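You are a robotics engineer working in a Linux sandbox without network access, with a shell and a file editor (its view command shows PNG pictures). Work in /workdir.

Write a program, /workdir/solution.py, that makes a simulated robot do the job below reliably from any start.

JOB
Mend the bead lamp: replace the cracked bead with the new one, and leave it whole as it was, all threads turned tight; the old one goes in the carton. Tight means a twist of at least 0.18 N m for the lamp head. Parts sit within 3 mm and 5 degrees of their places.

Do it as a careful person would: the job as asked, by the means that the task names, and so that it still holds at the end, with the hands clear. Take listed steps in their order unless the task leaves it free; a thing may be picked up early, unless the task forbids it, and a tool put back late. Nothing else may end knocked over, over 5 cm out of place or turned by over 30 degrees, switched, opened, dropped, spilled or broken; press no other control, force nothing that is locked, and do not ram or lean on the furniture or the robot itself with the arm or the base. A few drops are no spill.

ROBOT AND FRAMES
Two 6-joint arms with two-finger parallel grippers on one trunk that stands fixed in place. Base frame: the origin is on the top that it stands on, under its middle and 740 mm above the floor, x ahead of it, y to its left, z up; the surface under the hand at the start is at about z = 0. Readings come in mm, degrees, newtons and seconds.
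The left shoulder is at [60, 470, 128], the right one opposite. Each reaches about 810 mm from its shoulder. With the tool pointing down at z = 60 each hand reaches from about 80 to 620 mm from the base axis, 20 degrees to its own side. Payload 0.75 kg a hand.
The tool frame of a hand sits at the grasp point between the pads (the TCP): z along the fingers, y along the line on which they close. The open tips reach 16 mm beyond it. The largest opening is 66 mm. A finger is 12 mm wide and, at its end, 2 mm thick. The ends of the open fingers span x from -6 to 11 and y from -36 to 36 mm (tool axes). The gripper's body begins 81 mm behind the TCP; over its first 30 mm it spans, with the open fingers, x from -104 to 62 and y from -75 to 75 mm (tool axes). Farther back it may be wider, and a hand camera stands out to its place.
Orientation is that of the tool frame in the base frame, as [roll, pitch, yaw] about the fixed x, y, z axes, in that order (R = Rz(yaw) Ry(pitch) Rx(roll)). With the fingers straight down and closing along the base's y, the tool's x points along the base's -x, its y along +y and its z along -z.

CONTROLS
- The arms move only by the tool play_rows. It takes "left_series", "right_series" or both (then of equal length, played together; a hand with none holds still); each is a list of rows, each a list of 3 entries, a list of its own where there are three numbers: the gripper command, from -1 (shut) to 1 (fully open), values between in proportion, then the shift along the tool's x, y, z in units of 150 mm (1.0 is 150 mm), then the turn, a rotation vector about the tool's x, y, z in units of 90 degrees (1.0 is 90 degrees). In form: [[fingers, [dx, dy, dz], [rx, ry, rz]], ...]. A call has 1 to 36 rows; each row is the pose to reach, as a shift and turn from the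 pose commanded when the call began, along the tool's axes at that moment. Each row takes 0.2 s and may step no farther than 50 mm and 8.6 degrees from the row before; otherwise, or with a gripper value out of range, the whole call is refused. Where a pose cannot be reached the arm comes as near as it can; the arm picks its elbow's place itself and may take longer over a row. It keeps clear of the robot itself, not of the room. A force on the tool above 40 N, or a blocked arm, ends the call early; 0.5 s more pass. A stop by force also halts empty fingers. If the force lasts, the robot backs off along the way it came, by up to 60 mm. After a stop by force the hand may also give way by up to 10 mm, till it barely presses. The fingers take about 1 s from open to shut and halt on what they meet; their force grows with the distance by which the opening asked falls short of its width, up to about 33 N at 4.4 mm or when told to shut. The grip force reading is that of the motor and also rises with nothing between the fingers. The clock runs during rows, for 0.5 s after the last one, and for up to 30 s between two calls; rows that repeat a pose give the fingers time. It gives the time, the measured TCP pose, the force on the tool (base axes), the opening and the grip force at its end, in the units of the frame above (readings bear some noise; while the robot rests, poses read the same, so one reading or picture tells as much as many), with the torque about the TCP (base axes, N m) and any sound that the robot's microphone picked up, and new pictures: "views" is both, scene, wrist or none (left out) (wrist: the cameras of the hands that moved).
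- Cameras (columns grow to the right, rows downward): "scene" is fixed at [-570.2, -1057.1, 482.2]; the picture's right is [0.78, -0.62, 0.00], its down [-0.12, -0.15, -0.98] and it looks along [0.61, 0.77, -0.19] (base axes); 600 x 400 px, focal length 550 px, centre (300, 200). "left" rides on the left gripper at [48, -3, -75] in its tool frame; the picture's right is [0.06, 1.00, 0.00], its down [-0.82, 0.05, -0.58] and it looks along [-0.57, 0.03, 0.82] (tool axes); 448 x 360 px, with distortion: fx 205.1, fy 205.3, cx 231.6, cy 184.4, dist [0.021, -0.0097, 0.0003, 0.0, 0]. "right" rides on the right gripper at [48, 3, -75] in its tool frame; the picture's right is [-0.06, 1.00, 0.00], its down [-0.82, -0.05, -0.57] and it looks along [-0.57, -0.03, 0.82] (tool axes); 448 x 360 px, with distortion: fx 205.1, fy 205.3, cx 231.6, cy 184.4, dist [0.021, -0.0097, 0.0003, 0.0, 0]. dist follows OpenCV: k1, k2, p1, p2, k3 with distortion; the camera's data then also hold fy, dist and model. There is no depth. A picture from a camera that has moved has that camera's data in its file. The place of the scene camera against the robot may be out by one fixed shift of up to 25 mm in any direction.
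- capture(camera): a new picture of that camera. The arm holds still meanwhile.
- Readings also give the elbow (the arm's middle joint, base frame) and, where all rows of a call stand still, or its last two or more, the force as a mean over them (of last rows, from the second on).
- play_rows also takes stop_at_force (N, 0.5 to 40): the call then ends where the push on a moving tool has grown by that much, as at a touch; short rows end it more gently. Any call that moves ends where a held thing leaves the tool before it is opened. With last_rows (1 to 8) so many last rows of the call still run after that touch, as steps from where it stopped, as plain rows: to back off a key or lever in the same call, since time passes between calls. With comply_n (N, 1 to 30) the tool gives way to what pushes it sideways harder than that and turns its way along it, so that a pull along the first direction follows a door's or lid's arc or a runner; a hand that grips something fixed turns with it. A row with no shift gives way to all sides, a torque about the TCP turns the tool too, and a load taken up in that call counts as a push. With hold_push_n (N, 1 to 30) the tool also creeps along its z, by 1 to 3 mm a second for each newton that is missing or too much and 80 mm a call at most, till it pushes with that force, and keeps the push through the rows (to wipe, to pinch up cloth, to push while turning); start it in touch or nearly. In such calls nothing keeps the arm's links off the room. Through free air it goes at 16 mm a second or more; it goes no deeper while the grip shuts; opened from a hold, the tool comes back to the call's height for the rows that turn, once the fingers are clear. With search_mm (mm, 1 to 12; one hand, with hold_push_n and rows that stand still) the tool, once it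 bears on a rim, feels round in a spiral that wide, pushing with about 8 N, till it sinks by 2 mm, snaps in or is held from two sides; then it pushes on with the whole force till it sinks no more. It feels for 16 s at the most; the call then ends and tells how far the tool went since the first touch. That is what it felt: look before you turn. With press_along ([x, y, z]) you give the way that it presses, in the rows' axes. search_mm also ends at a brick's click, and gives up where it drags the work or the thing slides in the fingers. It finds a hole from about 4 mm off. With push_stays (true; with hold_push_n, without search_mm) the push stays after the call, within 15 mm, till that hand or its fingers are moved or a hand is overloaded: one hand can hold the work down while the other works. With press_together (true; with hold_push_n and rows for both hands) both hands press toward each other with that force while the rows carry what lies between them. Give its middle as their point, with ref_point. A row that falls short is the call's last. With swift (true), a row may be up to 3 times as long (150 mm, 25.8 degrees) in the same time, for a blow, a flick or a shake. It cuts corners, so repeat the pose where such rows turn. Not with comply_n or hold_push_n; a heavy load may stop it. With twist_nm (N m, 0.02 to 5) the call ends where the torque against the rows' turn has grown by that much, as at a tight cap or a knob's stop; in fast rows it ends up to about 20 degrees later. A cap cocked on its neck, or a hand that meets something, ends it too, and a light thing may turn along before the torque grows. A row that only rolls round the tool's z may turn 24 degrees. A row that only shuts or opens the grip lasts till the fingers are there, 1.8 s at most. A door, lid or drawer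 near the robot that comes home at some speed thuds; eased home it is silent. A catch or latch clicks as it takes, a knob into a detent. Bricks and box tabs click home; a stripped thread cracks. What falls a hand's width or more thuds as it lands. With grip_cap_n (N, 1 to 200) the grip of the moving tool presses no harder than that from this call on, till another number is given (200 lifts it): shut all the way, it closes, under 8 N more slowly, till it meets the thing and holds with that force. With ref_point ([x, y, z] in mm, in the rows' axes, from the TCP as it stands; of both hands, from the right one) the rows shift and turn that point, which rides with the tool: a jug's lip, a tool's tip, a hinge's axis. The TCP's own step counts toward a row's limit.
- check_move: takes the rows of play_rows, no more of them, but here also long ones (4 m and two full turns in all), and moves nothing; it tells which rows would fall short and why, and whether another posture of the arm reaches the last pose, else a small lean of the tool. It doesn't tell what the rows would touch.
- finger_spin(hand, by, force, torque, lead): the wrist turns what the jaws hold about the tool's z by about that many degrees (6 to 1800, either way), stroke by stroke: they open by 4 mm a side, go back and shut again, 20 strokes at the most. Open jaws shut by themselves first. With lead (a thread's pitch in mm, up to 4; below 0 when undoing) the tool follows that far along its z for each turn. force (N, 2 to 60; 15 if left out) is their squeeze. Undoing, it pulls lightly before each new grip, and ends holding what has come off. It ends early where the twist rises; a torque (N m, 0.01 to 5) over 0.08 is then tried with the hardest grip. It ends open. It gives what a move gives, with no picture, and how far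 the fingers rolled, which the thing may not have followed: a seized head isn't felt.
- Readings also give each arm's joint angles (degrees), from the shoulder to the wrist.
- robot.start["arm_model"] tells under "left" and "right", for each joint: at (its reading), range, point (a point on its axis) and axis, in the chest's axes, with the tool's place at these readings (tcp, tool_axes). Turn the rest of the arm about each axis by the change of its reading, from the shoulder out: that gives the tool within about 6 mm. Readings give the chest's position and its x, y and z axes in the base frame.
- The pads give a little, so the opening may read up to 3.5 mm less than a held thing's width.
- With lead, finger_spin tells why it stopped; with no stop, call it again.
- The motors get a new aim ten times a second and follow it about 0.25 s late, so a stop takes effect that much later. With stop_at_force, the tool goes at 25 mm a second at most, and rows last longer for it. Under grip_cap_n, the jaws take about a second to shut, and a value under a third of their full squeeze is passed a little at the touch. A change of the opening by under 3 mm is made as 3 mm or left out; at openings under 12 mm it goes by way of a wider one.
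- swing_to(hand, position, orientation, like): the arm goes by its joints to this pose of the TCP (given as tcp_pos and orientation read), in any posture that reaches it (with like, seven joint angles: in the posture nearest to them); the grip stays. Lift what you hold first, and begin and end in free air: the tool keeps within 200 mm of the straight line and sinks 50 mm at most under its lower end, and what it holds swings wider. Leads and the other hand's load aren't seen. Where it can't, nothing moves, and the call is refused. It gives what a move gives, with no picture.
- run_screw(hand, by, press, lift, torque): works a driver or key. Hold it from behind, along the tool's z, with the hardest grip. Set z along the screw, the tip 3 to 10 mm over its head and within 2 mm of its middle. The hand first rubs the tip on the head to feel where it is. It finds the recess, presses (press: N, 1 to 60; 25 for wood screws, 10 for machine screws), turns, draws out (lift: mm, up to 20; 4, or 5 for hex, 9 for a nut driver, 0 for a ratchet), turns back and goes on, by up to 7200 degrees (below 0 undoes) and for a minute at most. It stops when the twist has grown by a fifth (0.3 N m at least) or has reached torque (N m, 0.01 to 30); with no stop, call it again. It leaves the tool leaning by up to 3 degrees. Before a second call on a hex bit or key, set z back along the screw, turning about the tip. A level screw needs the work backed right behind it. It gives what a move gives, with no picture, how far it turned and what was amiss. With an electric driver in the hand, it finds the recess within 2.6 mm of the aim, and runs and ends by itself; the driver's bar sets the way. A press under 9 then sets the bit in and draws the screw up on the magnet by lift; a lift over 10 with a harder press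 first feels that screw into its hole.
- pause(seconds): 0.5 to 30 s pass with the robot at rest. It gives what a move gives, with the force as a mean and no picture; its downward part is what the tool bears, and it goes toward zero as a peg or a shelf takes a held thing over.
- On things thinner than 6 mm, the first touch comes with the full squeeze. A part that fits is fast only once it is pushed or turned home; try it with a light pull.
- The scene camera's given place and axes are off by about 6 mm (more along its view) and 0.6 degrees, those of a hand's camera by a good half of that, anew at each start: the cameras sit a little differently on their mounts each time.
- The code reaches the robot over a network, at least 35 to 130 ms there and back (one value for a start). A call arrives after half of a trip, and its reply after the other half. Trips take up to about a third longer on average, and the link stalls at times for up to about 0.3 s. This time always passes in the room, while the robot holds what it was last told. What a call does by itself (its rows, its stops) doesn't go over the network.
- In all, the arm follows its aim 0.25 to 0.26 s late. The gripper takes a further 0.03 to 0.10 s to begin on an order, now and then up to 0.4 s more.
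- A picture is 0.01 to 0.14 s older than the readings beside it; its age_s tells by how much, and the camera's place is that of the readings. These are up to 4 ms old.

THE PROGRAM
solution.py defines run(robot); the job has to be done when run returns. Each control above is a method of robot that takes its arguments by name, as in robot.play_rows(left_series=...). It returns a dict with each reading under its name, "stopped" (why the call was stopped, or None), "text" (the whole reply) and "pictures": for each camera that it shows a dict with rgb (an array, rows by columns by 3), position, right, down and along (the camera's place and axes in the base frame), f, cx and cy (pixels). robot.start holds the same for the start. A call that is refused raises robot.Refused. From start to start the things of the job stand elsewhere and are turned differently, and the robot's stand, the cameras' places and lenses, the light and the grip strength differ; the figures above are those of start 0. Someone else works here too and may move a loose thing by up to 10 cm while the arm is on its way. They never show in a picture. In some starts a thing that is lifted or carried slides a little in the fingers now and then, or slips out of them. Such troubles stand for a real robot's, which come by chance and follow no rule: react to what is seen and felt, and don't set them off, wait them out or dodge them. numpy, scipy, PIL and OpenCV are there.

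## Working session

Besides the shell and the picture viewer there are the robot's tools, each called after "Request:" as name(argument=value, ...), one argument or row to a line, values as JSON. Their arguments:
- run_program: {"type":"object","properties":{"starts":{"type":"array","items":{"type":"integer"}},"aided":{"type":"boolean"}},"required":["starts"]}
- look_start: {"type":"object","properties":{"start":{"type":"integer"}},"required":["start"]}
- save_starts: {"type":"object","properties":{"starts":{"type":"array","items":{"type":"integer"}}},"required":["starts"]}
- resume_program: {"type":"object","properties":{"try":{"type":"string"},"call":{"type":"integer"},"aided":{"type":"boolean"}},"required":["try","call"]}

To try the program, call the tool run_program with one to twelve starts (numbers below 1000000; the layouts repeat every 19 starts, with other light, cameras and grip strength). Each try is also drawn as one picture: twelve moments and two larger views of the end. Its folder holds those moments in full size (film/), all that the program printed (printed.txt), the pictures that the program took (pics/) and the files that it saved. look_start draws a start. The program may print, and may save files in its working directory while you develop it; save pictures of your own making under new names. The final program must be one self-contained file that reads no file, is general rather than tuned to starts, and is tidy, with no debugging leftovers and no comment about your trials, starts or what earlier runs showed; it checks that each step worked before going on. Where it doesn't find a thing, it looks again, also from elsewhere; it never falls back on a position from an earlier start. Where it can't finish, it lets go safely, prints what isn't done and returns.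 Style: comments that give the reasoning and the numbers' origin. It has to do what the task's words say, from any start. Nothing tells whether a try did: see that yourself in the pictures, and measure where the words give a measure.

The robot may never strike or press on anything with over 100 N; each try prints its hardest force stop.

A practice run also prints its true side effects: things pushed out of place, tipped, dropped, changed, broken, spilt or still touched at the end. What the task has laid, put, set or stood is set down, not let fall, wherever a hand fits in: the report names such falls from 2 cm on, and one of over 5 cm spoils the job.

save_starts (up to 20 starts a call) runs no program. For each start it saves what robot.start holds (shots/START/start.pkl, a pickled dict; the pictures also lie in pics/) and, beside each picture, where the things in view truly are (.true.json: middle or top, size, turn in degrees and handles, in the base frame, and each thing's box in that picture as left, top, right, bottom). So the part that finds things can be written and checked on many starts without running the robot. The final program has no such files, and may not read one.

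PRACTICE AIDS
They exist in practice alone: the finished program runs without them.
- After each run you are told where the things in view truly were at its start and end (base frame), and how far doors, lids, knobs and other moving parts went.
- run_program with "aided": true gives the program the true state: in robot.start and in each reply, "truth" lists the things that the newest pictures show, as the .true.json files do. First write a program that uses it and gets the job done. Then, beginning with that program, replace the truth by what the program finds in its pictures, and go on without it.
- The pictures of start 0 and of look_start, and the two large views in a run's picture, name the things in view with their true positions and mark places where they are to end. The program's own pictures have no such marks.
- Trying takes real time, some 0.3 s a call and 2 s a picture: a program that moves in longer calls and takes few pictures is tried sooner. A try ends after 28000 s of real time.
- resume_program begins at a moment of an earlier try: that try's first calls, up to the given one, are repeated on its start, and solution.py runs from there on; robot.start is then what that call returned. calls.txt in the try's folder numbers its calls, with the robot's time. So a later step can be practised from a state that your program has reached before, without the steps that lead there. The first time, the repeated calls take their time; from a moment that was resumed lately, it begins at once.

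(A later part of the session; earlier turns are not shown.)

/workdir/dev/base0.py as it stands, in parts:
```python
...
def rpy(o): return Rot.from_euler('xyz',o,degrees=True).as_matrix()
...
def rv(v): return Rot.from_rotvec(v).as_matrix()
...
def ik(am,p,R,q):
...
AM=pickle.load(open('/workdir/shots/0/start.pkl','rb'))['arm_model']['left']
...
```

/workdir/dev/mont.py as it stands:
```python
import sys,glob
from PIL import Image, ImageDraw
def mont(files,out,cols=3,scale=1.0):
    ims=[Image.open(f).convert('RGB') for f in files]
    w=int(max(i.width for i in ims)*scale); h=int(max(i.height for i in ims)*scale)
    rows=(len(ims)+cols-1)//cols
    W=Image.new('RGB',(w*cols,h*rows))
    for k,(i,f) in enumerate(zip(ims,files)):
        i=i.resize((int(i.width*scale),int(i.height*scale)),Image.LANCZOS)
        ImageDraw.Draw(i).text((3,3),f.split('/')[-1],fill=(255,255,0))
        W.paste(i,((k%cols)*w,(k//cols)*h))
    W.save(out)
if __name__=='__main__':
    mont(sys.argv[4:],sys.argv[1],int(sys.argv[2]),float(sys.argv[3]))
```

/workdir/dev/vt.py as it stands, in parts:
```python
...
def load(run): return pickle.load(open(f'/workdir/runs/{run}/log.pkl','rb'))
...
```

View /workdir/start0/pics/000_scene.png

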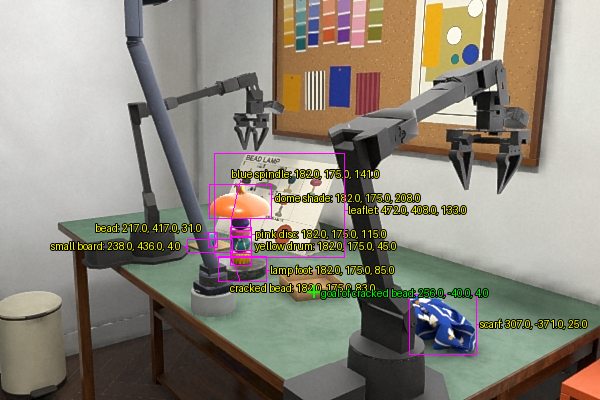

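View /workdir/viz/scenes0.png

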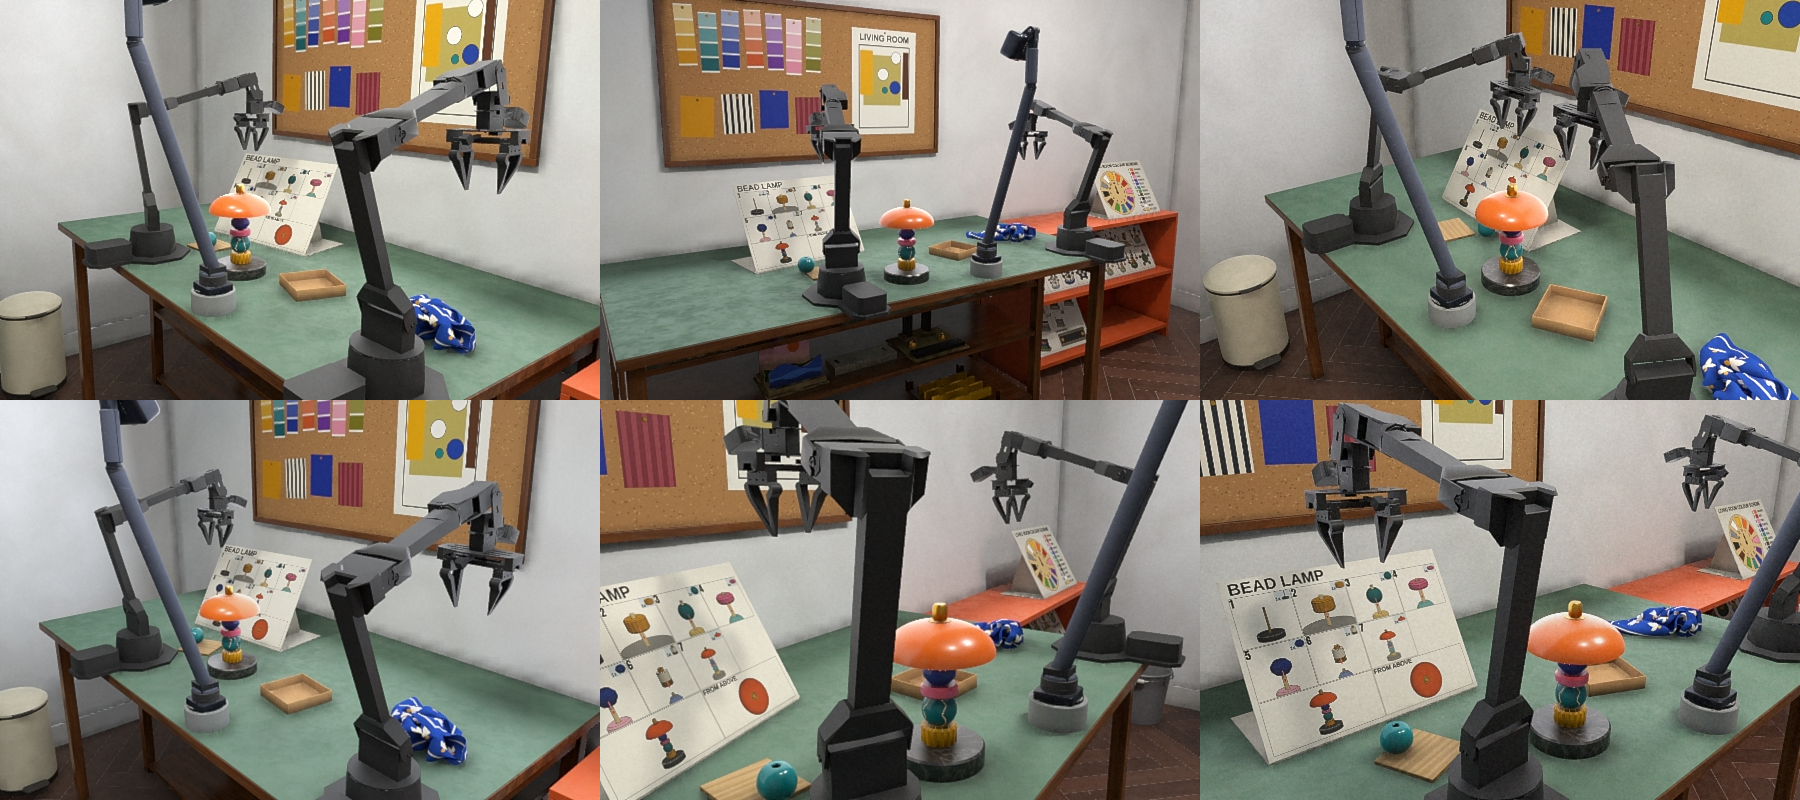

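```bash
cd /workdir; python3 - <<'E'
import pickle,json,glob,numpy as np
for s in range(19):
    T={}
    for f in glob.glob(f'shots/{s}/pics/*.true.json'):
        for t in json.load(open(f))['things']: T[t['name']]=t
    st=pickle.load(open(f'shots/{s}/start.pkl','rb'))
    g=lambda n,k='centre': T[n].get(k,T[n].get('top')) if n in T else None
    L=np.array(g('lamp foot')[:2]); d=L-[60,470]
    car=[T[n] for n in T if n in('carton','scrap tray')]
    print(s,'lamp',L,'r %.0f az %.0f'%(np.hypot(*d),np.degrees(np.arctan2(d[1],d[0]))),'bead',g('bead'),T['bead']['tilt'],'board',g('small board'),'cart',[(c.get('top',c.get('centre')),c['yaw']) for c in car],'leaf',g('leaflet'),T['leaflet']['yaw'],'L',st['left_tcp_pos'], [n for n in T if n not in ('lamp foot','yellow drum','bead','pink disc','blue spindle','dome shade','cracked bead','scrap tray','leaflet','scarf','small board','lamp head','carton')])
E
ls runs/002_start0/pics runs/003_start0/pics; python3 dev/mont.py viz/m.png 4 1.0 runs/002_start0/pics/*left.png
```

```text
0 lamp [182. 175.] r 319 az -68 bead [217.0, 417.0, 31.0] 0 board [238.0, 436.0, 4.0] cart [([256.0, -40.0, 4.0], -108.0)] leaf [472.0, 408.0, 133.0] -80.0 L [351.5, 378.7, 320.9] []
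1 lamp [ 96. 235.] r 238 az -81 bead [290.0, 482.0, 31.0] 0 board [266.0, 433.0, 4.0] cart [] leaf [495.0, 423.0, 133.0] -81.0 L [293.3, 386.2, 364.3] []
2 lamp [185.  27.] r 460 az -74 bead [277.0, 238.0, 26.0] 83 board [208.0, 321.0, 4.0] cart [([191.0, -163.0, 4.0], -60.0), ([191.0, -163.0, 14.0], -60.0)] leaf [405.0, 306.0, 133.0] -92.0 L [309.3, 173.0, 319.2] []
3 lamp [214. 212.] r 300 az -59 bead [241.0, 455.0, 31.0] 0 board [241.0, 418.0, 4.0] cart [([231.0, -41.0, 4.0], -98.0)] leaf [467.0, 445.0, 133.0] -83.0 L [335.2, 456.1, 320.2] []
4 lamp [104. 234.] r 240 az -79 bead [221.0, 455.0, 31.0] 0 board [270.0, 451.0, 4.0] cart [([264.0, -14.0, 4.0], -95.0)] leaf [506.0, 405.0, 133.0] -79.0 L [296.2, 339.4, 358.5] []
5 lamp [135. 229.] r 252 az -73 bead [287.0, 478.0, 31.0] 0 board [255.0, 450.0, 4.0] cart [([235.0, 2.0, 4.0], -114.0)] leaf [483.0, 431.0, 133.0] -91.0 L [356.2, 479.4, 319.9] []
6 lamp [218. 124.] r 380 az -65 bead [222.0, 487.0, 26.0] 69 board [250.0, 310.0, 4.0] cart [([249.0, -131.0, 4.0], -80.0)] leaf [467.0, 344.0, 133.0] -100.0 L [303.0, 346.9, 361.5] []
7 lamp [122. 198.] r 279 az -77 bead [231.0, 453.0, 31.0] 0 board [250.0, 475.0, 4.0] cart [([254.0, -21.0, 4.0], -51.0)] leaf [463.0, 436.0, 133.0] -82.0 L [331.3, 375.3, 320.3] []
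8 lamp [163.  69.] r 414 az -76 bead [246.0, 508.0, 23.0] 180 board [250.0, 375.0, 4.0] cart [] leaf [421.0, 351.0, 133.0] -91.0 L [296.7, 349.7, 321.2] []
9 lamp [202. 253.] r 259 az -57 bead [220.0, 417.0, 31.0] 0 board [240.0, 474.0, 4.0] cart [([262.0, -53.0, 4.0], -117.0)] leaf [477.0, 419.0, 133.0] -85.0 L [310.3, 371.7, 320.9] []
10 lamp [111. 202.] r 273 az -79 bead [300.0, 407.0, 31.0] 0 board [255.0, 383.0, 4.0] cart [([263.0, -90.0, 4.0], -82.0)] leaf [470.0, 349.0, 133.0] -97.0 L [243.2, 340.8, 366.7] []
11 lamp [199. 174.] r 327 az -65 bead [223.0, 447.0, 31.0] 0 board [270.0, 417.0, 4.0] cart [([257.0, -39.0, 4.0], -112.0)] leaf [499.0, 405.0, 133.0] -89.0 L [335.7, 414.5, 320.4] []
12 lamp [179. 181.] r 313 az -68 bead [302.0, 445.0, 31.0] 0 board [260.0, 425.0, 4.0] cart [([244.0, -52.0, 4.0], -96.0)] leaf [494.0, 429.0, 133.0] -81.0 L [287.0, 343.0, 366.0] []
13 lamp [192. 175.] r 323 az -66 bead [200.0, 457.0, 31.0] 0 board [239.0, 434.0, 4.0] cart [([259.0, -27.0, 4.0], -103.0)] leaf [499.0, 422.0, 133.0] -84.0 L [282.0, 309.8, 320.5] []
14 lamp [195. 249.] r 259 az -59 bead [270.0, 463.0, 31.0] 0 board [275.0, 494.0, 4.0] cart [([262.0, -4.0, 4.0], -94.0)] leaf [508.0, 421.0, 133.0] -82.0 L [271.0, 319.3, 320.4] []
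15 lamp [232. 147.] r 366 az -62 bead [254.0, 477.0, 31.0] 0 board [238.0, 519.0, 4.0] cart [([252.0, -27.0, 4.0], -79.0)] leaf [474.0, 419.0, 133.0] -90.0 L [331.4, 454.5, 320.1] []
16 lamp [174. 169.] r 322 az -69 bead [218.0, 354.0, 31.0] 0 board [248.0, 378.0, 4.0] cart [([230.0, -106.0, 4.0], -110.0)] leaf [462.0, 353.0, 133.0] -101.0 L [284.1, 390.3, 349.0] []
17 lamp [124. 165.] r 312 az -78 bead [226.0, 504.0, 31.0] 0 board [258.0, 507.0, 4.0] cart [] leaf [507.0, 414.0, 133.0] -81.0 L [346.3, 398.2, 320.2] []
18 lamp [ 97. 192.] r 280 az -82 bead [235.0, 373.0, 31.0] 0 board [226.0, 397.0, 4.0] cart [([186.0, -48.0, 4.0], -69.0)] leaf [442.0, 383.0, 133.0] -85.0 L [234.4, 347.4, 370.2] []
runs/002_start0/pics:
000_left.json
000_left.png
000_right.json
000_right.png
000_scene.json
000_scene.png
005_left.json
005_left.png
008_left.json
008_left.png
011_left.json
011_left.png
016_left.json
016_left.png
017_scene.json
017_scene.png
050_right.json
050_right.png
051_scene.json
051_scene.png

runs/003_start0/pics:
000_left.json
000_left.png
000_right.json
000_right.png
000_scene.json
000_scene.png
009_left.json
009_left.png
010_right.json
010_right.png
012_left.json
012_left.png
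017_right.json
017_right.png
019_right.json
019_right.png
020_left.json
020_left.png
030_left.json
030_left.png
034_left.json
034_left.png
038_left.json
038_left.png
042_left.json
042_left.png
043_right.json
043_right.png
```

View /workdir/viz/m.png

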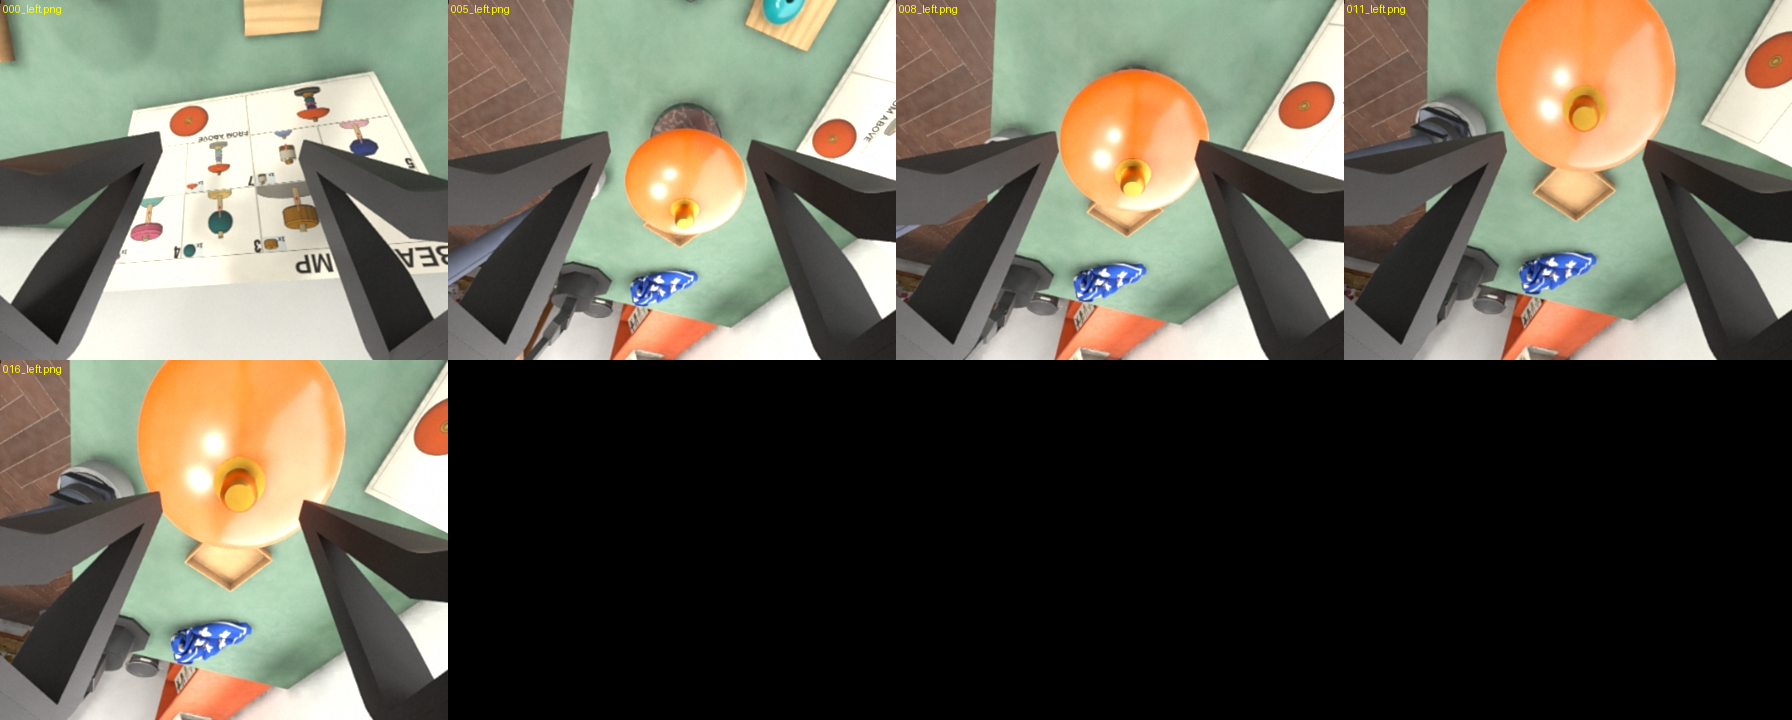

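```bash
cd /workdir; python3 dev/mont.py viz/m.png 4 1.0 runs/003_start0/pics/0[1-4]*left.png runs/005_start0/pics/*left.png runs/006_start0/pics/*left.png runs/005_start0/pics/07*right.png; ls runs/004_start0/pics/*left.png | wc -l;  python3 dev/mont.py viz/m2.png 6 0.7 runs/004_start0/pics/*left.png
```

```text
32
```

View /workdir/viz/m.png

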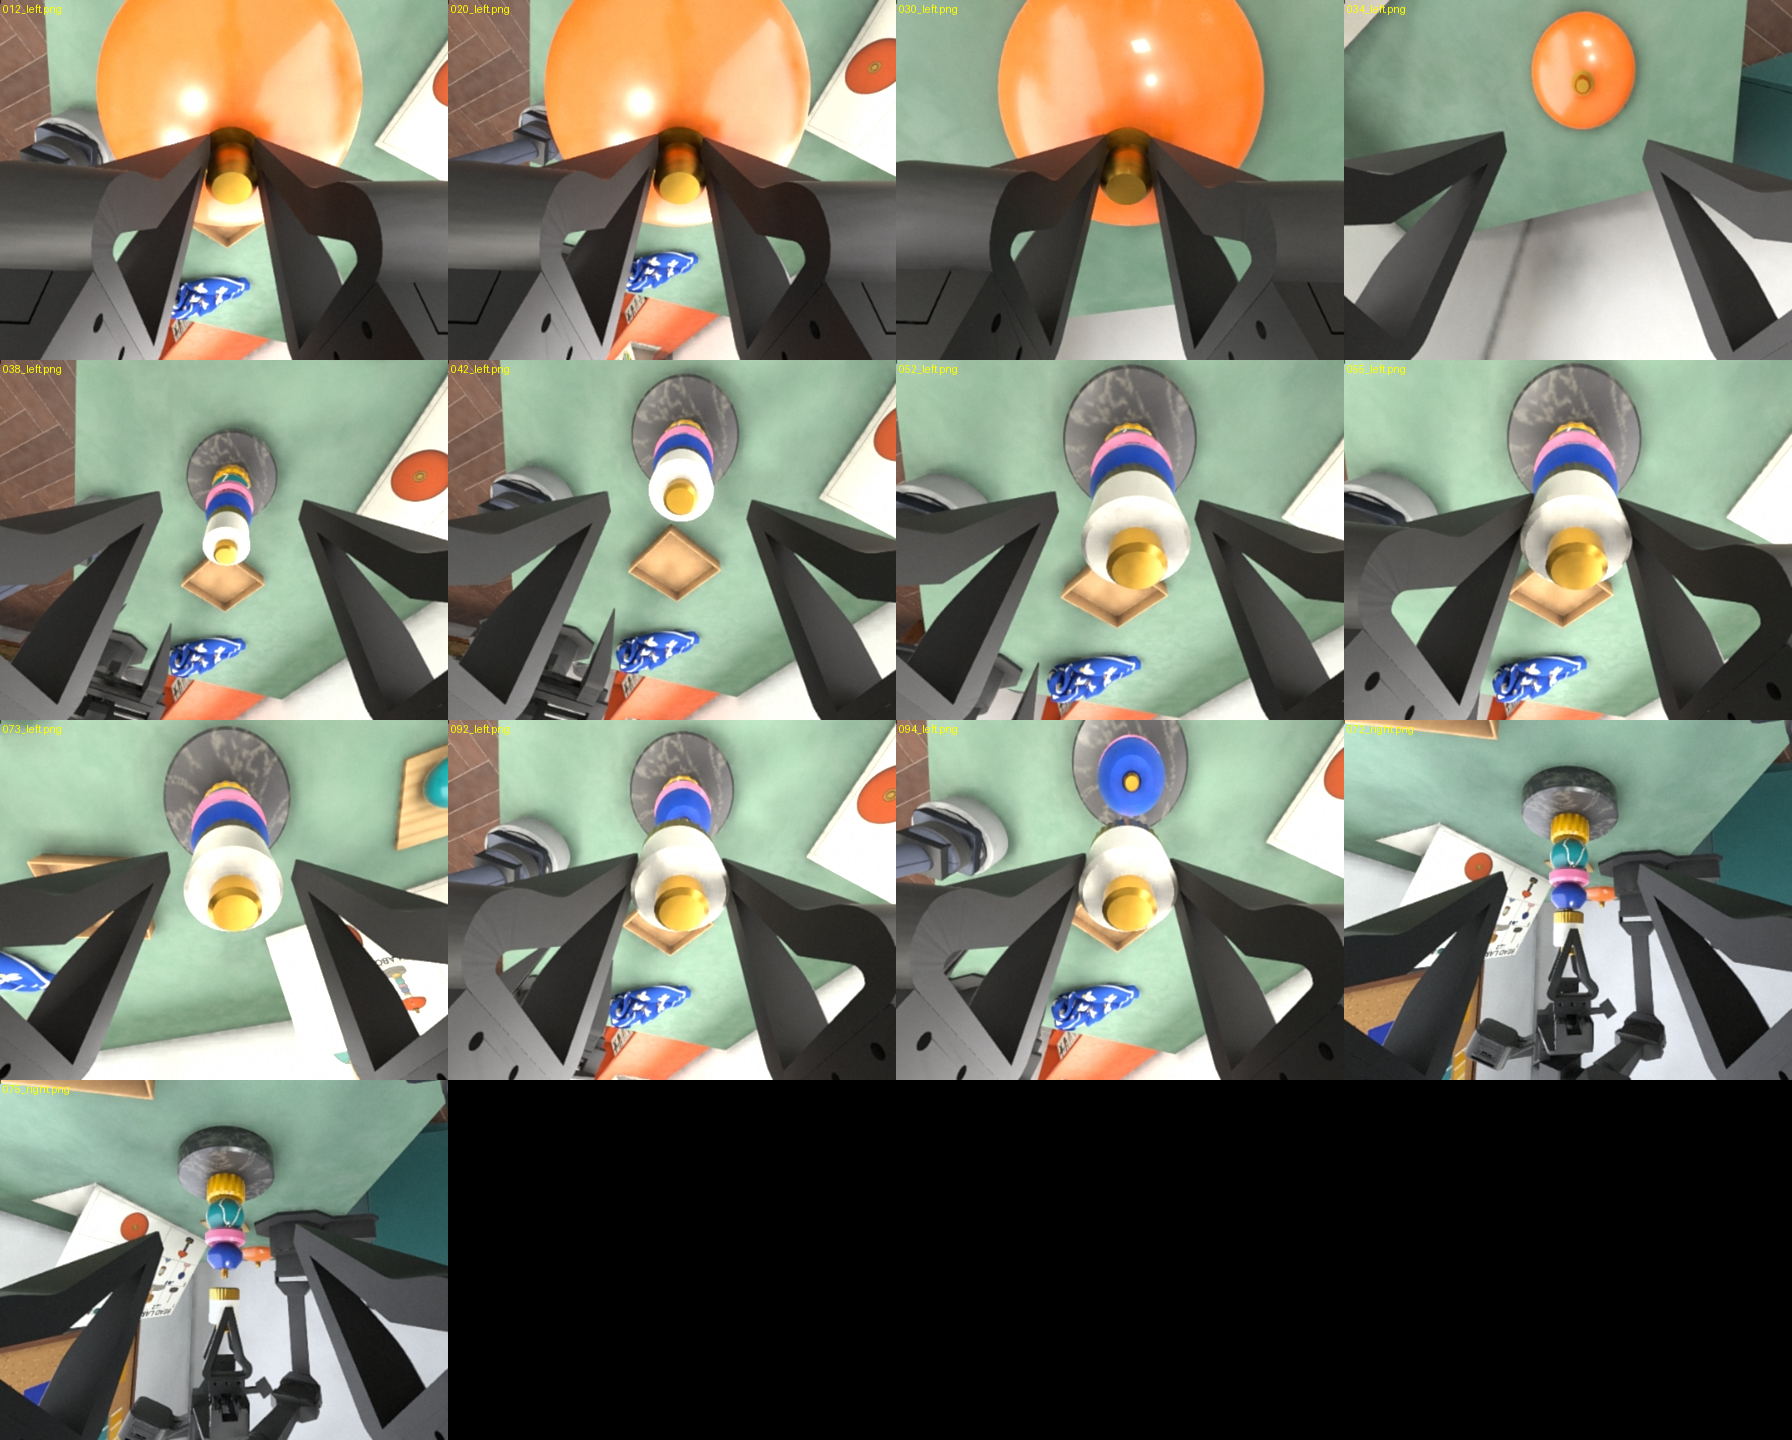

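View /workdir/viz/m2.png

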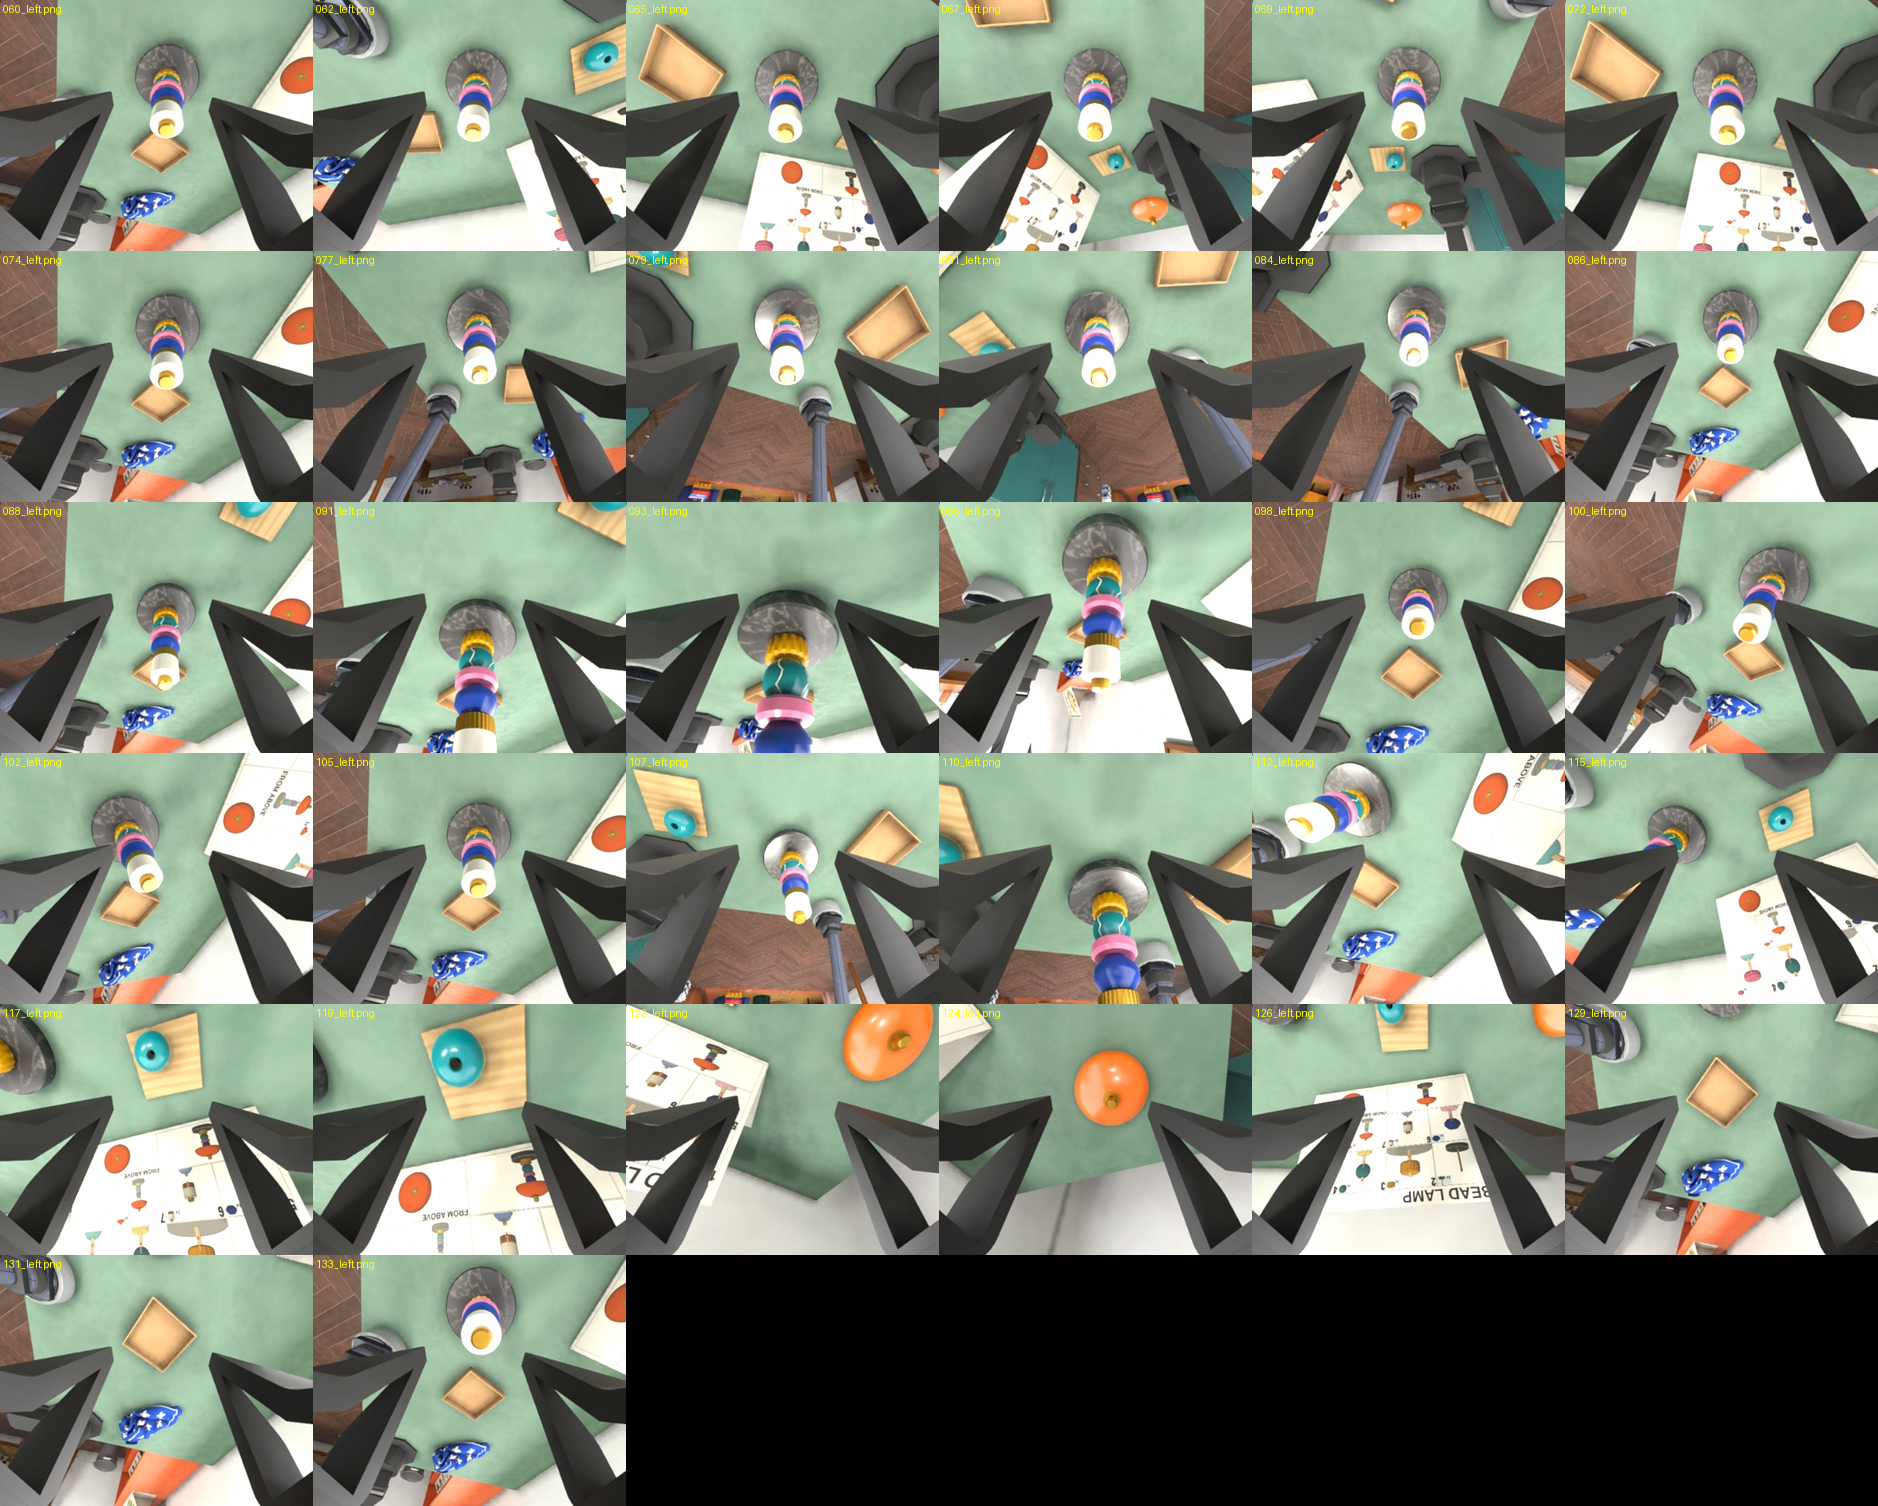

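```bash
cd /workdir; cat > /tmp/a1.py <<'E'
import sys; sys.path.insert(0,'dev')
from base0 import *
L=pickle.load(open('runs/004_start0/log.pkl','rb'))
L3=pickle.load(open('runs/003_start0/log.pkl','rb'))
L2=pickle.load(open('runs/002_start0/log.pkl','rb'))
np.set_printoptions(precision=2,suppress=True,linewidth=200)
for L in (L2,L3):
  r=L[0][2]; p=np.array(r['left_tcp_pos']); R=rpy(r['left_orientation']); qp=np.delete(r['left_joint angles'],2)
  for n,k,r in L[1:]:
    if 'left_series' in k:
        row=k['left_series'][-1]; p=p+R@np.array(row[1])*150; R=R@rv(np.radians(np.array(row[2])*90))
    if 'left_tcp_pos' in r:
        q=np.delete(r['left_joint angles'],2); qc=ik(AM,p,R,q)
        print(n[:10],len(k.get('left_series',[])),'dq',q-qp,'cmd-meas',qc-q,p-r['left_tcp_pos'],r['stopped'],r['clock']); qp=q
  print()
print(L[5][2]['text'])
E
python3 /tmp/a1.py | cut -c1-170 | head -120
```

```text
play_rows: 13 dq [ 51.4 -18.4  15.3  -0.9   3.2 -16.5] cmd-meas [-1.19 -0.69 -0.16  0.9   0.3  -0.86] [0.04 3.59 3.1 ] None 3.4
play_rows: 2 dq [-1.  -0.7  0.   0.7  0.2 -0.8] cmd-meas [-1.44 -0.66 -0.3   1.07  0.44 -1.03] [0.01 3.42 3.95] None 4.3
play_rows: 2 dq [-0.3  0.   0.   0.3  0.1 -0.2] cmd-meas [-1.31 -0.63 -0.5   0.99  0.42 -0.85] [-0.24  3.03  4.76] None 5.3
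play_rows: 4 dq [ 0.   8.3 -3.6  0.  -5.3  0.1] cmd-meas [-0.76  0.7  -0.79  0.85 -0.14 -0.47] [ 2.15 -3.71  1.  ] None 6.7
play_rows: 2 dq [ 0.1  1.3 -0.4 -0.2 -0.8  0. ] cmd-meas [-0.71  0.69 -0.67  0.94  0.04 -0.3 ] [ 1.19 -3.3   0.74] None 7.6
play_rows: 4 dq [  0.1  11.5 -11.3   0.2  -0.1   0.5] cmd-meas [-0.65  0.52 -0.75  0.84  0.5  -0.55] [ 1.52 -1.11  0.75] None 9.1
play_rows: 2 dq [ 0.   0.2 -0.2 -0.1  0.4 -0.5] cmd-meas [-0.75  0.15 -0.37  0.83  0.38 -0.51] [1.62 0.69 0.54] None 10.1
play_rows: 3 dq [ 0.  -0.1  7.1  0.  -5.6 -0.2] cmd-meas [-0.82 -1.39  0.23  0.81 -0.17 -0.3 ] [0.09 3.83 6.44] None 11.3
play_rows: 2 dq [-0.1 -1.4  0.5  0.  -0.6  0.3] cmd-meas [-0.79 -1.46  0.18  0.83 -0.05 -0.38] [-0.31  4.27  7.16] None 12.3
play_rows: 2 dq [ 0.  -0.1  0.1  0.   0.   0. ] cmd-meas [-0.75 -1.42 -0.01  0.83  0.1  -0.37] [-0.7   4.49  7.85] None 13.2
play_rows: 2 dq [-0.4  0.   0.   0.   0.  -0.1] cmd-meas [-0.69 -1.27 -0.17  0.84  0.11 -0.6 ] [-0.6   3.4   7.84] None 14.3
play_rows: 2 dq [-0.3  0.   0.   0.   0.  -0.3] cmd-meas [-0.72 -1.12 -0.32  0.85  0.12 -0.64] [-0.3   2.9   7.74] None 15.3
play_rows: 2 dq [-0.3  0.   0.   0.   0.  -0.3] cmd-meas [-0.76 -0.96 -0.49  0.85  0.13 -0.67] [0.4  2.   7.33] None 16.3
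play_rows: 2 dq [-0.3 -0.1 -0.1  0.   0.  -0.3] cmd-meas [-0.79 -0.71 -0.55  0.86  0.15 -0.7 ] [1.   1.59 7.22] None 17.2
play_rows: 2 dq [0. 0. 0. 0. 0. 0.] cmd-meas [-0.46 -0.86 -0.39  0.85  0.13 -0.37] [-1.    1.6   7.03] None 18.2
play_rows: 2 dq [0.2 0.  0.  0.1 0.  0.3] cmd-meas [-0.32 -1.02 -0.23  0.75  0.12 -0.34] [-2.    2.    6.54] None 19.1
play_rows: 2 dq [0.4 0.  0.  0.  0.  0.3] cmd-meas [-0.39 -1.17 -0.06  0.74  0.11 -0.3 ] [-2.1   2.91  6.65] None 20.1
play_rows: 2 dq [0.3 0.  0.  0.  0.  0.3] cmd-meas [-0.35 -1.32  0.09  0.73  0.1  -0.27] [-2.3   3.41  6.45] None 21.0
play_rows: 2 dq [ 0.  -0.3  0.3  0.   0.   0. ] cmd-meas [-0.5  -1.37  0.17  0.74  0.07 -0.41] [-1.9   4.11  6.61] None 22.0
play_rows: 2 dq [ 0.  -0.4  0.4  0.   0.   0. ] cmd-meas [-0.64 -1.32  0.14  0.74  0.05 -0.56] [-1.    4.31  6.86] None 22.9
play_rows: 2 dq [ 0.  -0.3  0.3  0.   0.  -0.1] cmd-meas [-0.79 -1.37  0.21  0.74  0.03 -0.61] [-0.49  4.61  6.31] None 23.9
play_rows: 2 dq [-0.3 -0.3  0.4  0.   0.  -0.2] cmd-meas [-0.65 -1.41  0.17  0.74  0.01 -0.56] [-1.39  4.21  7.07] None 24.8
play_rows: 2 dq [0. 0. 0. 0. 0. 0.] cmd-meas [-0.49 -1.07 -0.19  0.74  0.03 -0.41] [-1.3   2.11  7.02] None 25.8
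play_rows: 2 dq [0. 0. 0. 0. 0. 0.] cmd-meas [-0.34 -0.72 -0.56  0.74  0.05 -0.26] [-1.3   0.21  6.77] None 26.7
play_rows: 2 dq [ 0.2  0.  -0.2  0.   0.   0.2] cmd-meas [-0.39 -0.37 -0.73  0.74  0.08 -0.31] [-0.3  -0.89  5.62] None 27.7
play_rows: 2 dq [ 0.1  0.  -0.4  0.   0.   0.1] cmd-meas [-0.35 -0.02 -0.71  0.73  0.1  -0.27] [-0.21 -1.69  3.66] None 28.6
play_rows: 2 dq [ 0.1  0.  -0.5  0.   0.2  0.1] cmd-meas [-0.45  0.04 -0.67  0.73  0.29 -0.37] [ 0.31 -0.66  3.16] None 29.6
play_rows: 2 dq [ 0.   0.  -0.4  0.   0.2  0. ] cmd-meas [-0.46  0.11 -0.73  0.73  0.48 -0.36] [ 0.23 -0.74  3.26] None 30.5
play_rows: 2 dq [ 0.   0.  -0.5  0.   0.5  0. ] cmd-meas [-0.46  0.19 -0.7   0.73  0.38 -0.36] [ 0.35 -1.23  2.56] None 31.5
play_rows: 2 dq [ 0.   0.  -0.4  0.   0.4  0. ] cmd-meas [-0.47  0.26 -0.77  0.74  0.37 -0.36] [ 0.57 -1.41  2.66] None 32.4
play_rows: 2 dq [0. 0. 0. 0. 0. 0.] cmd-meas [-0.46  0.19 -0.3   0.73 -0.02 -0.36] [ 0.55 -1.33  0.56] None 33.4
play_rows: 2 dq [ 0.   0.   0.   0.  -0.2  0. ] cmd-meas [-0.46  0.11  0.17  0.73 -0.22 -0.36] [ 0.43 -0.94 -1.24] None 34.3
play_rows: 2 dq [ 0.   0.   0.6  0.  -0.5  0. ] cmd-meas [-0.45  0.04  0.04  0.73 -0.11 -0.37] [ 0.1  -0.25 -0.44] None 35.3
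play_rows: 2 dq [ 0.   0.   0.5  0.  -0.4  0. ] cmd-meas [-0.45 -0.03 -0.    0.73 -0.1  -0.37] [-0.02 -0.16  0.06] None 36.2
play_rows: 0 dq [0.  0.  0.1 0.  0.  0. ] cmd-meas [-0.45 -0.03 -0.1   0.73 -0.1  -0.37] [ 0.08 -0.36  0.76] None 40.2
play_rows: 0 dq [ 0.1  0.   0.   0.  -0.1  0. ] cmd-meas [-0.55 -0.03 -0.1   0.73 -0.   -0.37] [ 0.18 -0.36  0.96] None 42.3
play_rows: 0 dq [0. 0. 0. 0. 0. 0.] cmd-meas [-0.55 -0.03 -0.1   0.73 -0.   -0.37] [ 0.18 -0.36  1.06] None 43.3

play_rows: 0 dq [0. 0. 0. 0. 0. 0.] cmd-meas [ 0.04  0.08 -0.11  0.07  0.1   0.02] [-0.1 -0.3  0. ] None 4.0
play_rows: 0 dq [0. 0. 0. 0. 0. 0.] cmd-meas [ 0.04  0.08 -0.11  0.07  0.1   0.02] [-0.1 -0.3  0. ] None 6.1
play_rows: 13 dq [ 49.6   0.    4.3  -0.5  -4.6 -17.5] cmd-meas [-0.27  0.7  -1.08  0.64  0.18 -0.71] [ 1.07 -4.24  1.44] None 9.2
play_rows: 4 dq [  0.1   0.   11.6   0.2 -11.7  -0.8] cmd-meas [-0.47  0.   -0.13  0.94 -0.06 -0.67] [-0.44 -0.76  0.96] None 10.6
play_rows: 2 dq [-0.2  0.   0.7  0.4 -0.2 -0.1] cmd-meas [-0.6  -0.8   0.12  0.84 -0.1  -0.52] [-0.12  1.94  3.93] None 11.6
play_rows: 2 dq [-0.2 -0.4  0.4  0.  -0.2  0.1] cmd-meas [-0.54 -1.23  0.03  0.66  0.02 -0.39] [-0.21  2.59  6.78] None 12.5
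play_rows: 2 dq [-0.2 -0.4  0.1  0.2  0.  -0.1] cmd-meas [-0.34 -0.83 -0.07  0.46  0.02 -0.29] [-0.21  1.29  5.38] None 14.2
play_rows: 2 dq [ 0.   0.  -0.9  0.   1.1  0. ] cmd-meas [-0.35 -0.79 -0.73  0.46  0.45 -0.28] [-0.01  1.34  8.18] None 15.3
play_rows: 2 dq [ 0.   0.  -1.6  0.   1.6  0. ] cmd-meas [-0.36 -0.72 -0.74  0.46  0.39 -0.27] [0.19 0.3  8.27] None 16.4
play_rows: 2 dq [ 0.   0.  -1.7  0.   1.6  0. ] cmd-meas [-0.37 -0.61 -0.69  0.46  0.33 -0.27] [0.19 0.67 6.77] None 17.4
play_rows: 3 dq [  0.    0.3 -10.    0.    8.8   0. ] cmd-meas [-0.44  0.53 -0.96  0.48  0.35 -0.21] [ 1.72 -2.01  2.36] None 20.1
play_rows: 7 dq [-25.9  -5.5   0.6  -0.3   7.3   1.5] cmd-meas [-0.85 -0.91 -0.69  0.54  0.16 -0.42] [-0.61  3.43  8.02] None 22.1
play_rows: 9 dq [-42.3  -2.7   0.3   1.5   0.   -1.7] cmd-meas [-0.12  0.71 -0.71 -0.03 -0.04  0.15] [4.06 0.54 0.61] None 24.5
play_rows: 8 dq [-38.6   1.    0.3  -0.6  -0.3   1. ] cmd-meas [ 0.72  0.55 -0.93 -0.79 -0.07  0.91] [3.61 1.89 2.06] None 26.6
play_rows: 8 dq [-30.   13.9 -14.8  -0.2   0.6   0.1] cmd-meas [ 0.96 -0.1  -0.96 -1.09  0.33  0.96] [ 2.09 -0.85  5.32] None 28.8
play_rows: 11 dq [  0.2   1.   45.   -0.5 -46.3   0.3] cmd-meas [ 0.47 -0.17 -0.11 -1.25 -0.04  0.86] [-0.6   1.28  1.64] None 31.5
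play_rows: 2 dq [ 0.2  0.1  0.7 -0.5 -0.5  0. ] cmd-meas [ 0.5  -0.03 -0.32 -0.97  0.14  0.7 ] [0.09 1.23 1.62] None 32.5
play_rows: 4 dq [ 0.3  3.1  3.4 -0.1 -7.   0.3] cmd-meas [ 0.07  1.76  1.08 -1.   -2.55  0.53] [ -2.15   1.23 -14.38] stopped in row 3 (left hand): the force on the tool 
play_rows: 2 dq [ 0.   0.  -0.1  0.1  1.1 -0.1] cmd-meas [ 0.07  1.76  1.18 -1.1  -3.65  0.63] [ -1.35   3.93 -14.98] None 36.6
play_rows: 11 dq [  0.   -6.9 -37.9   0.2  44.6  -0.1] cmd-meas [ 0.49 -1.21  4.14 -0.87 -3.94  0.28] [  0.07   0.12 -13.89] None 39.3
play_rows: 15 dq [ 70.8 -11.7   4.3  -1.2   7.1   0.4] cmd-meas [ 0.04 -0.36  4.35 -0.05 -3.47  0.1 ] [  2.73   0.16 -19.95] None 42.9
play_rows: 13 dq [ 64.8  -1.8  15.1   1.  -12.8  -1.9] cmd-meas [-0.16  0.29  3.28  0.74 -3.7  -0.51] [ -0.21  -4.41 -18.6 ] None 46.1
play_rows: 4 dq [ 0.9  9.5 -5.5  0.3 -4.3  0.3] cmd-meas [-0.12  0.43  3.06  0.75 -3.72 -0.43] [ -0.3   -4.19 -18.14] None 47.5
play_rows: 2 dq [ 0.   0.  -0.2  0.1  0.  -0.1] cmd-meas [-0.19  0.33  3.31  0.56 -3.77 -0.24] [ -0.29  -2.69 -19.25] None 48.5

clock: 11.6
left_tcp_pos: [184.7, 177.3, 235.0]
left_orientation: [-179.8, -0.6, 112.1]
left_wrist_force: [1.7, -2.8, 2.0]
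left_wrist_torque: [0.12, 0.04, 0.02]
left_width: 66.0
left_grasp_force: 0.1
left_joint angles: [66.8, -7.5, 0.0, 97.2, 0.1, 90.9, -1.1]
left_elbow: [68.1, 451.8, 433.0]
right_tcp_pos: [144.8, -18.5, 183.0]
right_orientation: [-179.6, 45.7, -100.2]
right_wrist_force: [-0.4, 0.1, 0.7]
right_wrist_torque: [-0.08, 0.04, 0.0]
right_width: 66.0
right_grasp_force: 0.1
right_joint angles: [79.5, -4.3, 0.0, 115.5, -0.6, 23.1, 0.3]
right_elbow: [67.0, -433.9, 432.1]
left joints allow a turn about the tool's z of: [170.0, -170.0]
chest position: [-0.0, -0.2, 128.0]
chest axes: [[1.0, 0.0, 0.0], [0.0, 1.0, 0.0], [0.0, 0.0, 1.0]]
```

```bash
cd /workdir; python3 - <<'E'
import pickle,numpy as np
np.set_printoptions(precision=2,suppress=True,linewidth=200)
for s in range(0,19,2):
    st=pickle.load(open(f'shots/{s}/start.pkl','rb'))
    p=st['pictures']['left']
    print(s,st['chest position'],st['chest axes'],st['left_orientation'],st['left_joint angles'],p['f'],p['fy'],p['cx'],p['cy'],p['dist'],p['rgb'].shape)
print(st.keys()); print(p.keys())
print(st['arm_model']['right'])
E
```

```text
0 [-0.0, -0.2, 128.0] [[1.0, 0.0, 0.0], [0.0, 1.0, 0.0], [0.0, 0.0, 1.0]] [179.9, -0.5, 180.0] [17.3, -7.5, 0.0, 80.6, 0.0, 107.4, 17.3] 205.1 205.3 231.6 184.4 [ 0.02 -0.01  0.    0.    0.  ] (360, 448, 3)
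2 [-0.1, -0.0, 127.9] [[1.0, 0.0, 0.0], [0.0, 1.0, 0.0], [0.0, 0.0, 1.0]] [179.6, -0.5, 179.9] [50.0, 9.6, 0.0, 59.9, 0.1, 111.2, 49.9] 205.1 205.3 231.6 184.4 [ 0.02 -0.01  0.    0.    0.  ] (360, 448, 3)
4 [-0.1, 0.0, 128.0] [[1.0, 0.0, 0.0], [0.0, 1.0, 0.0], [0.0, 0.0, 1.0]] [179.7, -0.3, -179.9] [29.0, -11.5, 0.0, 77.0, -0.1, 114.9, 29.0] 205.1 205.3 231.6 184.4 [ 0.02 -0.01  0.    0.    0.  ] (360, 448, 3)
6 [0.0, -0.1, 127.9] [[1.0, 0.0, 0.0], [0.0, 1.0, 0.0], [0.0, 0.0, 1.0]] [179.9, -0.3, 179.9] [26.8, -10.8, 0.0, 75.7, 0.1, 115.5, 26.7] 205.1 205.3 231.6 184.4 [ 0.02 -0.01  0.    0.    0.  ] (360, 448, 3)
8 [-0.1, 0.1, 128.1] [[1.0, 0.0, 0.0], [0.0, 1.0, 0.0], [0.0, 0.0, 1.0]] [179.8, -0.3, -180.0] [26.9, -15.0, 0.0, 88.0, 0.0, 107.4, 26.9] 205.1 205.3 231.6 184.4 [ 0.02 -0.01  0.    0.    0.  ] (360, 448, 3)
10 [0.0, -0.0, 128.1] [[1.0, 0.0, 0.0], [0.0, 1.0, 0.0], [0.0, 0.0, 1.0]] [179.8, -0.4, 179.9] [35.1, -19.1, 0.0, 82.2, 0.1, 117.3, 35.0] 205.1 205.3 231.6 184.4 [ 0.02 -0.01  0.    0.    0.  ] (360, 448, 3)
12 [0.1, 0.0, 128.0] [[1.0, 0.0, 0.0], [0.0, 1.0, 0.0], [0.0, 0.0, 1.0]] [179.8, -0.3, 180.0] [29.3, -12.7, 0.0, 76.6, 0.0, 116.5, 29.2] 205.1 205.3 231.6 184.4 [ 0.02 -0.01  0.    0.    0.  ] (360, 448, 3)
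14 [0.0, 0.1, 127.9] [[1.0, 0.0, 0.0], [0.0, 1.0, 0.0], [0.0, 0.0, 1.0]] [179.7, -0.4, 179.9] [35.5, -16.1, 0.0, 89.2, 0.0, 107.4, 35.4] 205.1 205.3 231.6 184.4 [ 0.02 -0.01  0.    0.    0.  ] (360, 448, 3)
16 [0.0, 0.0, 128.1] [[1.0, 0.0, 0.0], [0.0, 1.0, 0.0], [0.0, 0.0, 1.0]] [179.9, -0.2, -180.0] [19.6, -18.2, 0.0, 85.2, 0.0, 113.3, 19.6] 205.1 205.3 231.6 184.4 [ 0.02 -0.01  0.    0.    0.  ] (360, 448, 3)
18 [0.0, -0.1, 128.1] [[1.0, 0.0, 0.0], [0.0, 1.0, 0.0], [0.0, 0.0, 1.0]] [179.7, -0.2, 179.9] [35.2, -20.8, 0.0, 82.9, -0.1, 118.3, 35.0] 205.1 205.3 231.6 184.4 [ 0.02 -0.01  0.    0.    0.  ] (360, 448, 3)
dict_keys(['stopped', 'text', 'clock', 'left_tcp_pos', 'left_orientation', 'left_wrist_force', 'left_wrist_torque', 'left_width', 'left_grasp_force', 'left_joint angles', 'left_elbow', 'right_tcp_pos', 'right_orientation', 'right_wrist_force', 'right_wrist_torque', 'right_width', 'right_grasp_force', 'right_joint angles', 'right_elbow', 'chest position', 'chest axes', 'pictures', 'arm_model'])
dict_keys(['position', 'right', 'down', 'along', 'f', 'cx', 'cy', 'fy', 'dist', 'model', 'age_s', 'rgb'])
{'at': [-0.06, -19.23, 0.0, 90.82, 0.06, 108.95, -0.12], 'range': [[-175.0, 175.0], [-104.0, 70.0], [0.0, 0.0], [2.0, 178.0], [-175.0, 175.0], [-105.0, 126.0], [-175.0, 175.0]], 'point': [[60.0, -470.0, -48.0], [60.0, -470.0, 0.0], [60.0, -470.0, 0.0], [17.4, -470.0, 302.9], [207.2, -470.2, 366.1], [302.1, -470.3, 397.6], [301.1, -470.2, 292.9]], 'axis': [[0.0, 0.0, 1.0], [0.0011, 1.0, 0.0], [0.0, 0.0, 0.0], [0.0011, 1.0, 0.0], [0.9488, -0.001, 0.3158], [0.0008, 1.0, 0.0009], [-0.0095, 0.0009, -1.0]], 'slides': [False, False, False, False, False, False, False], 'tcp': [300.3, -470.1, 197.9], 'tool_axes': [[-1.0, -0.0006, 0.0087], [-0.0006, 1.0, 0.0009], [-0.0087, 0.0009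, -1.0]]}
```

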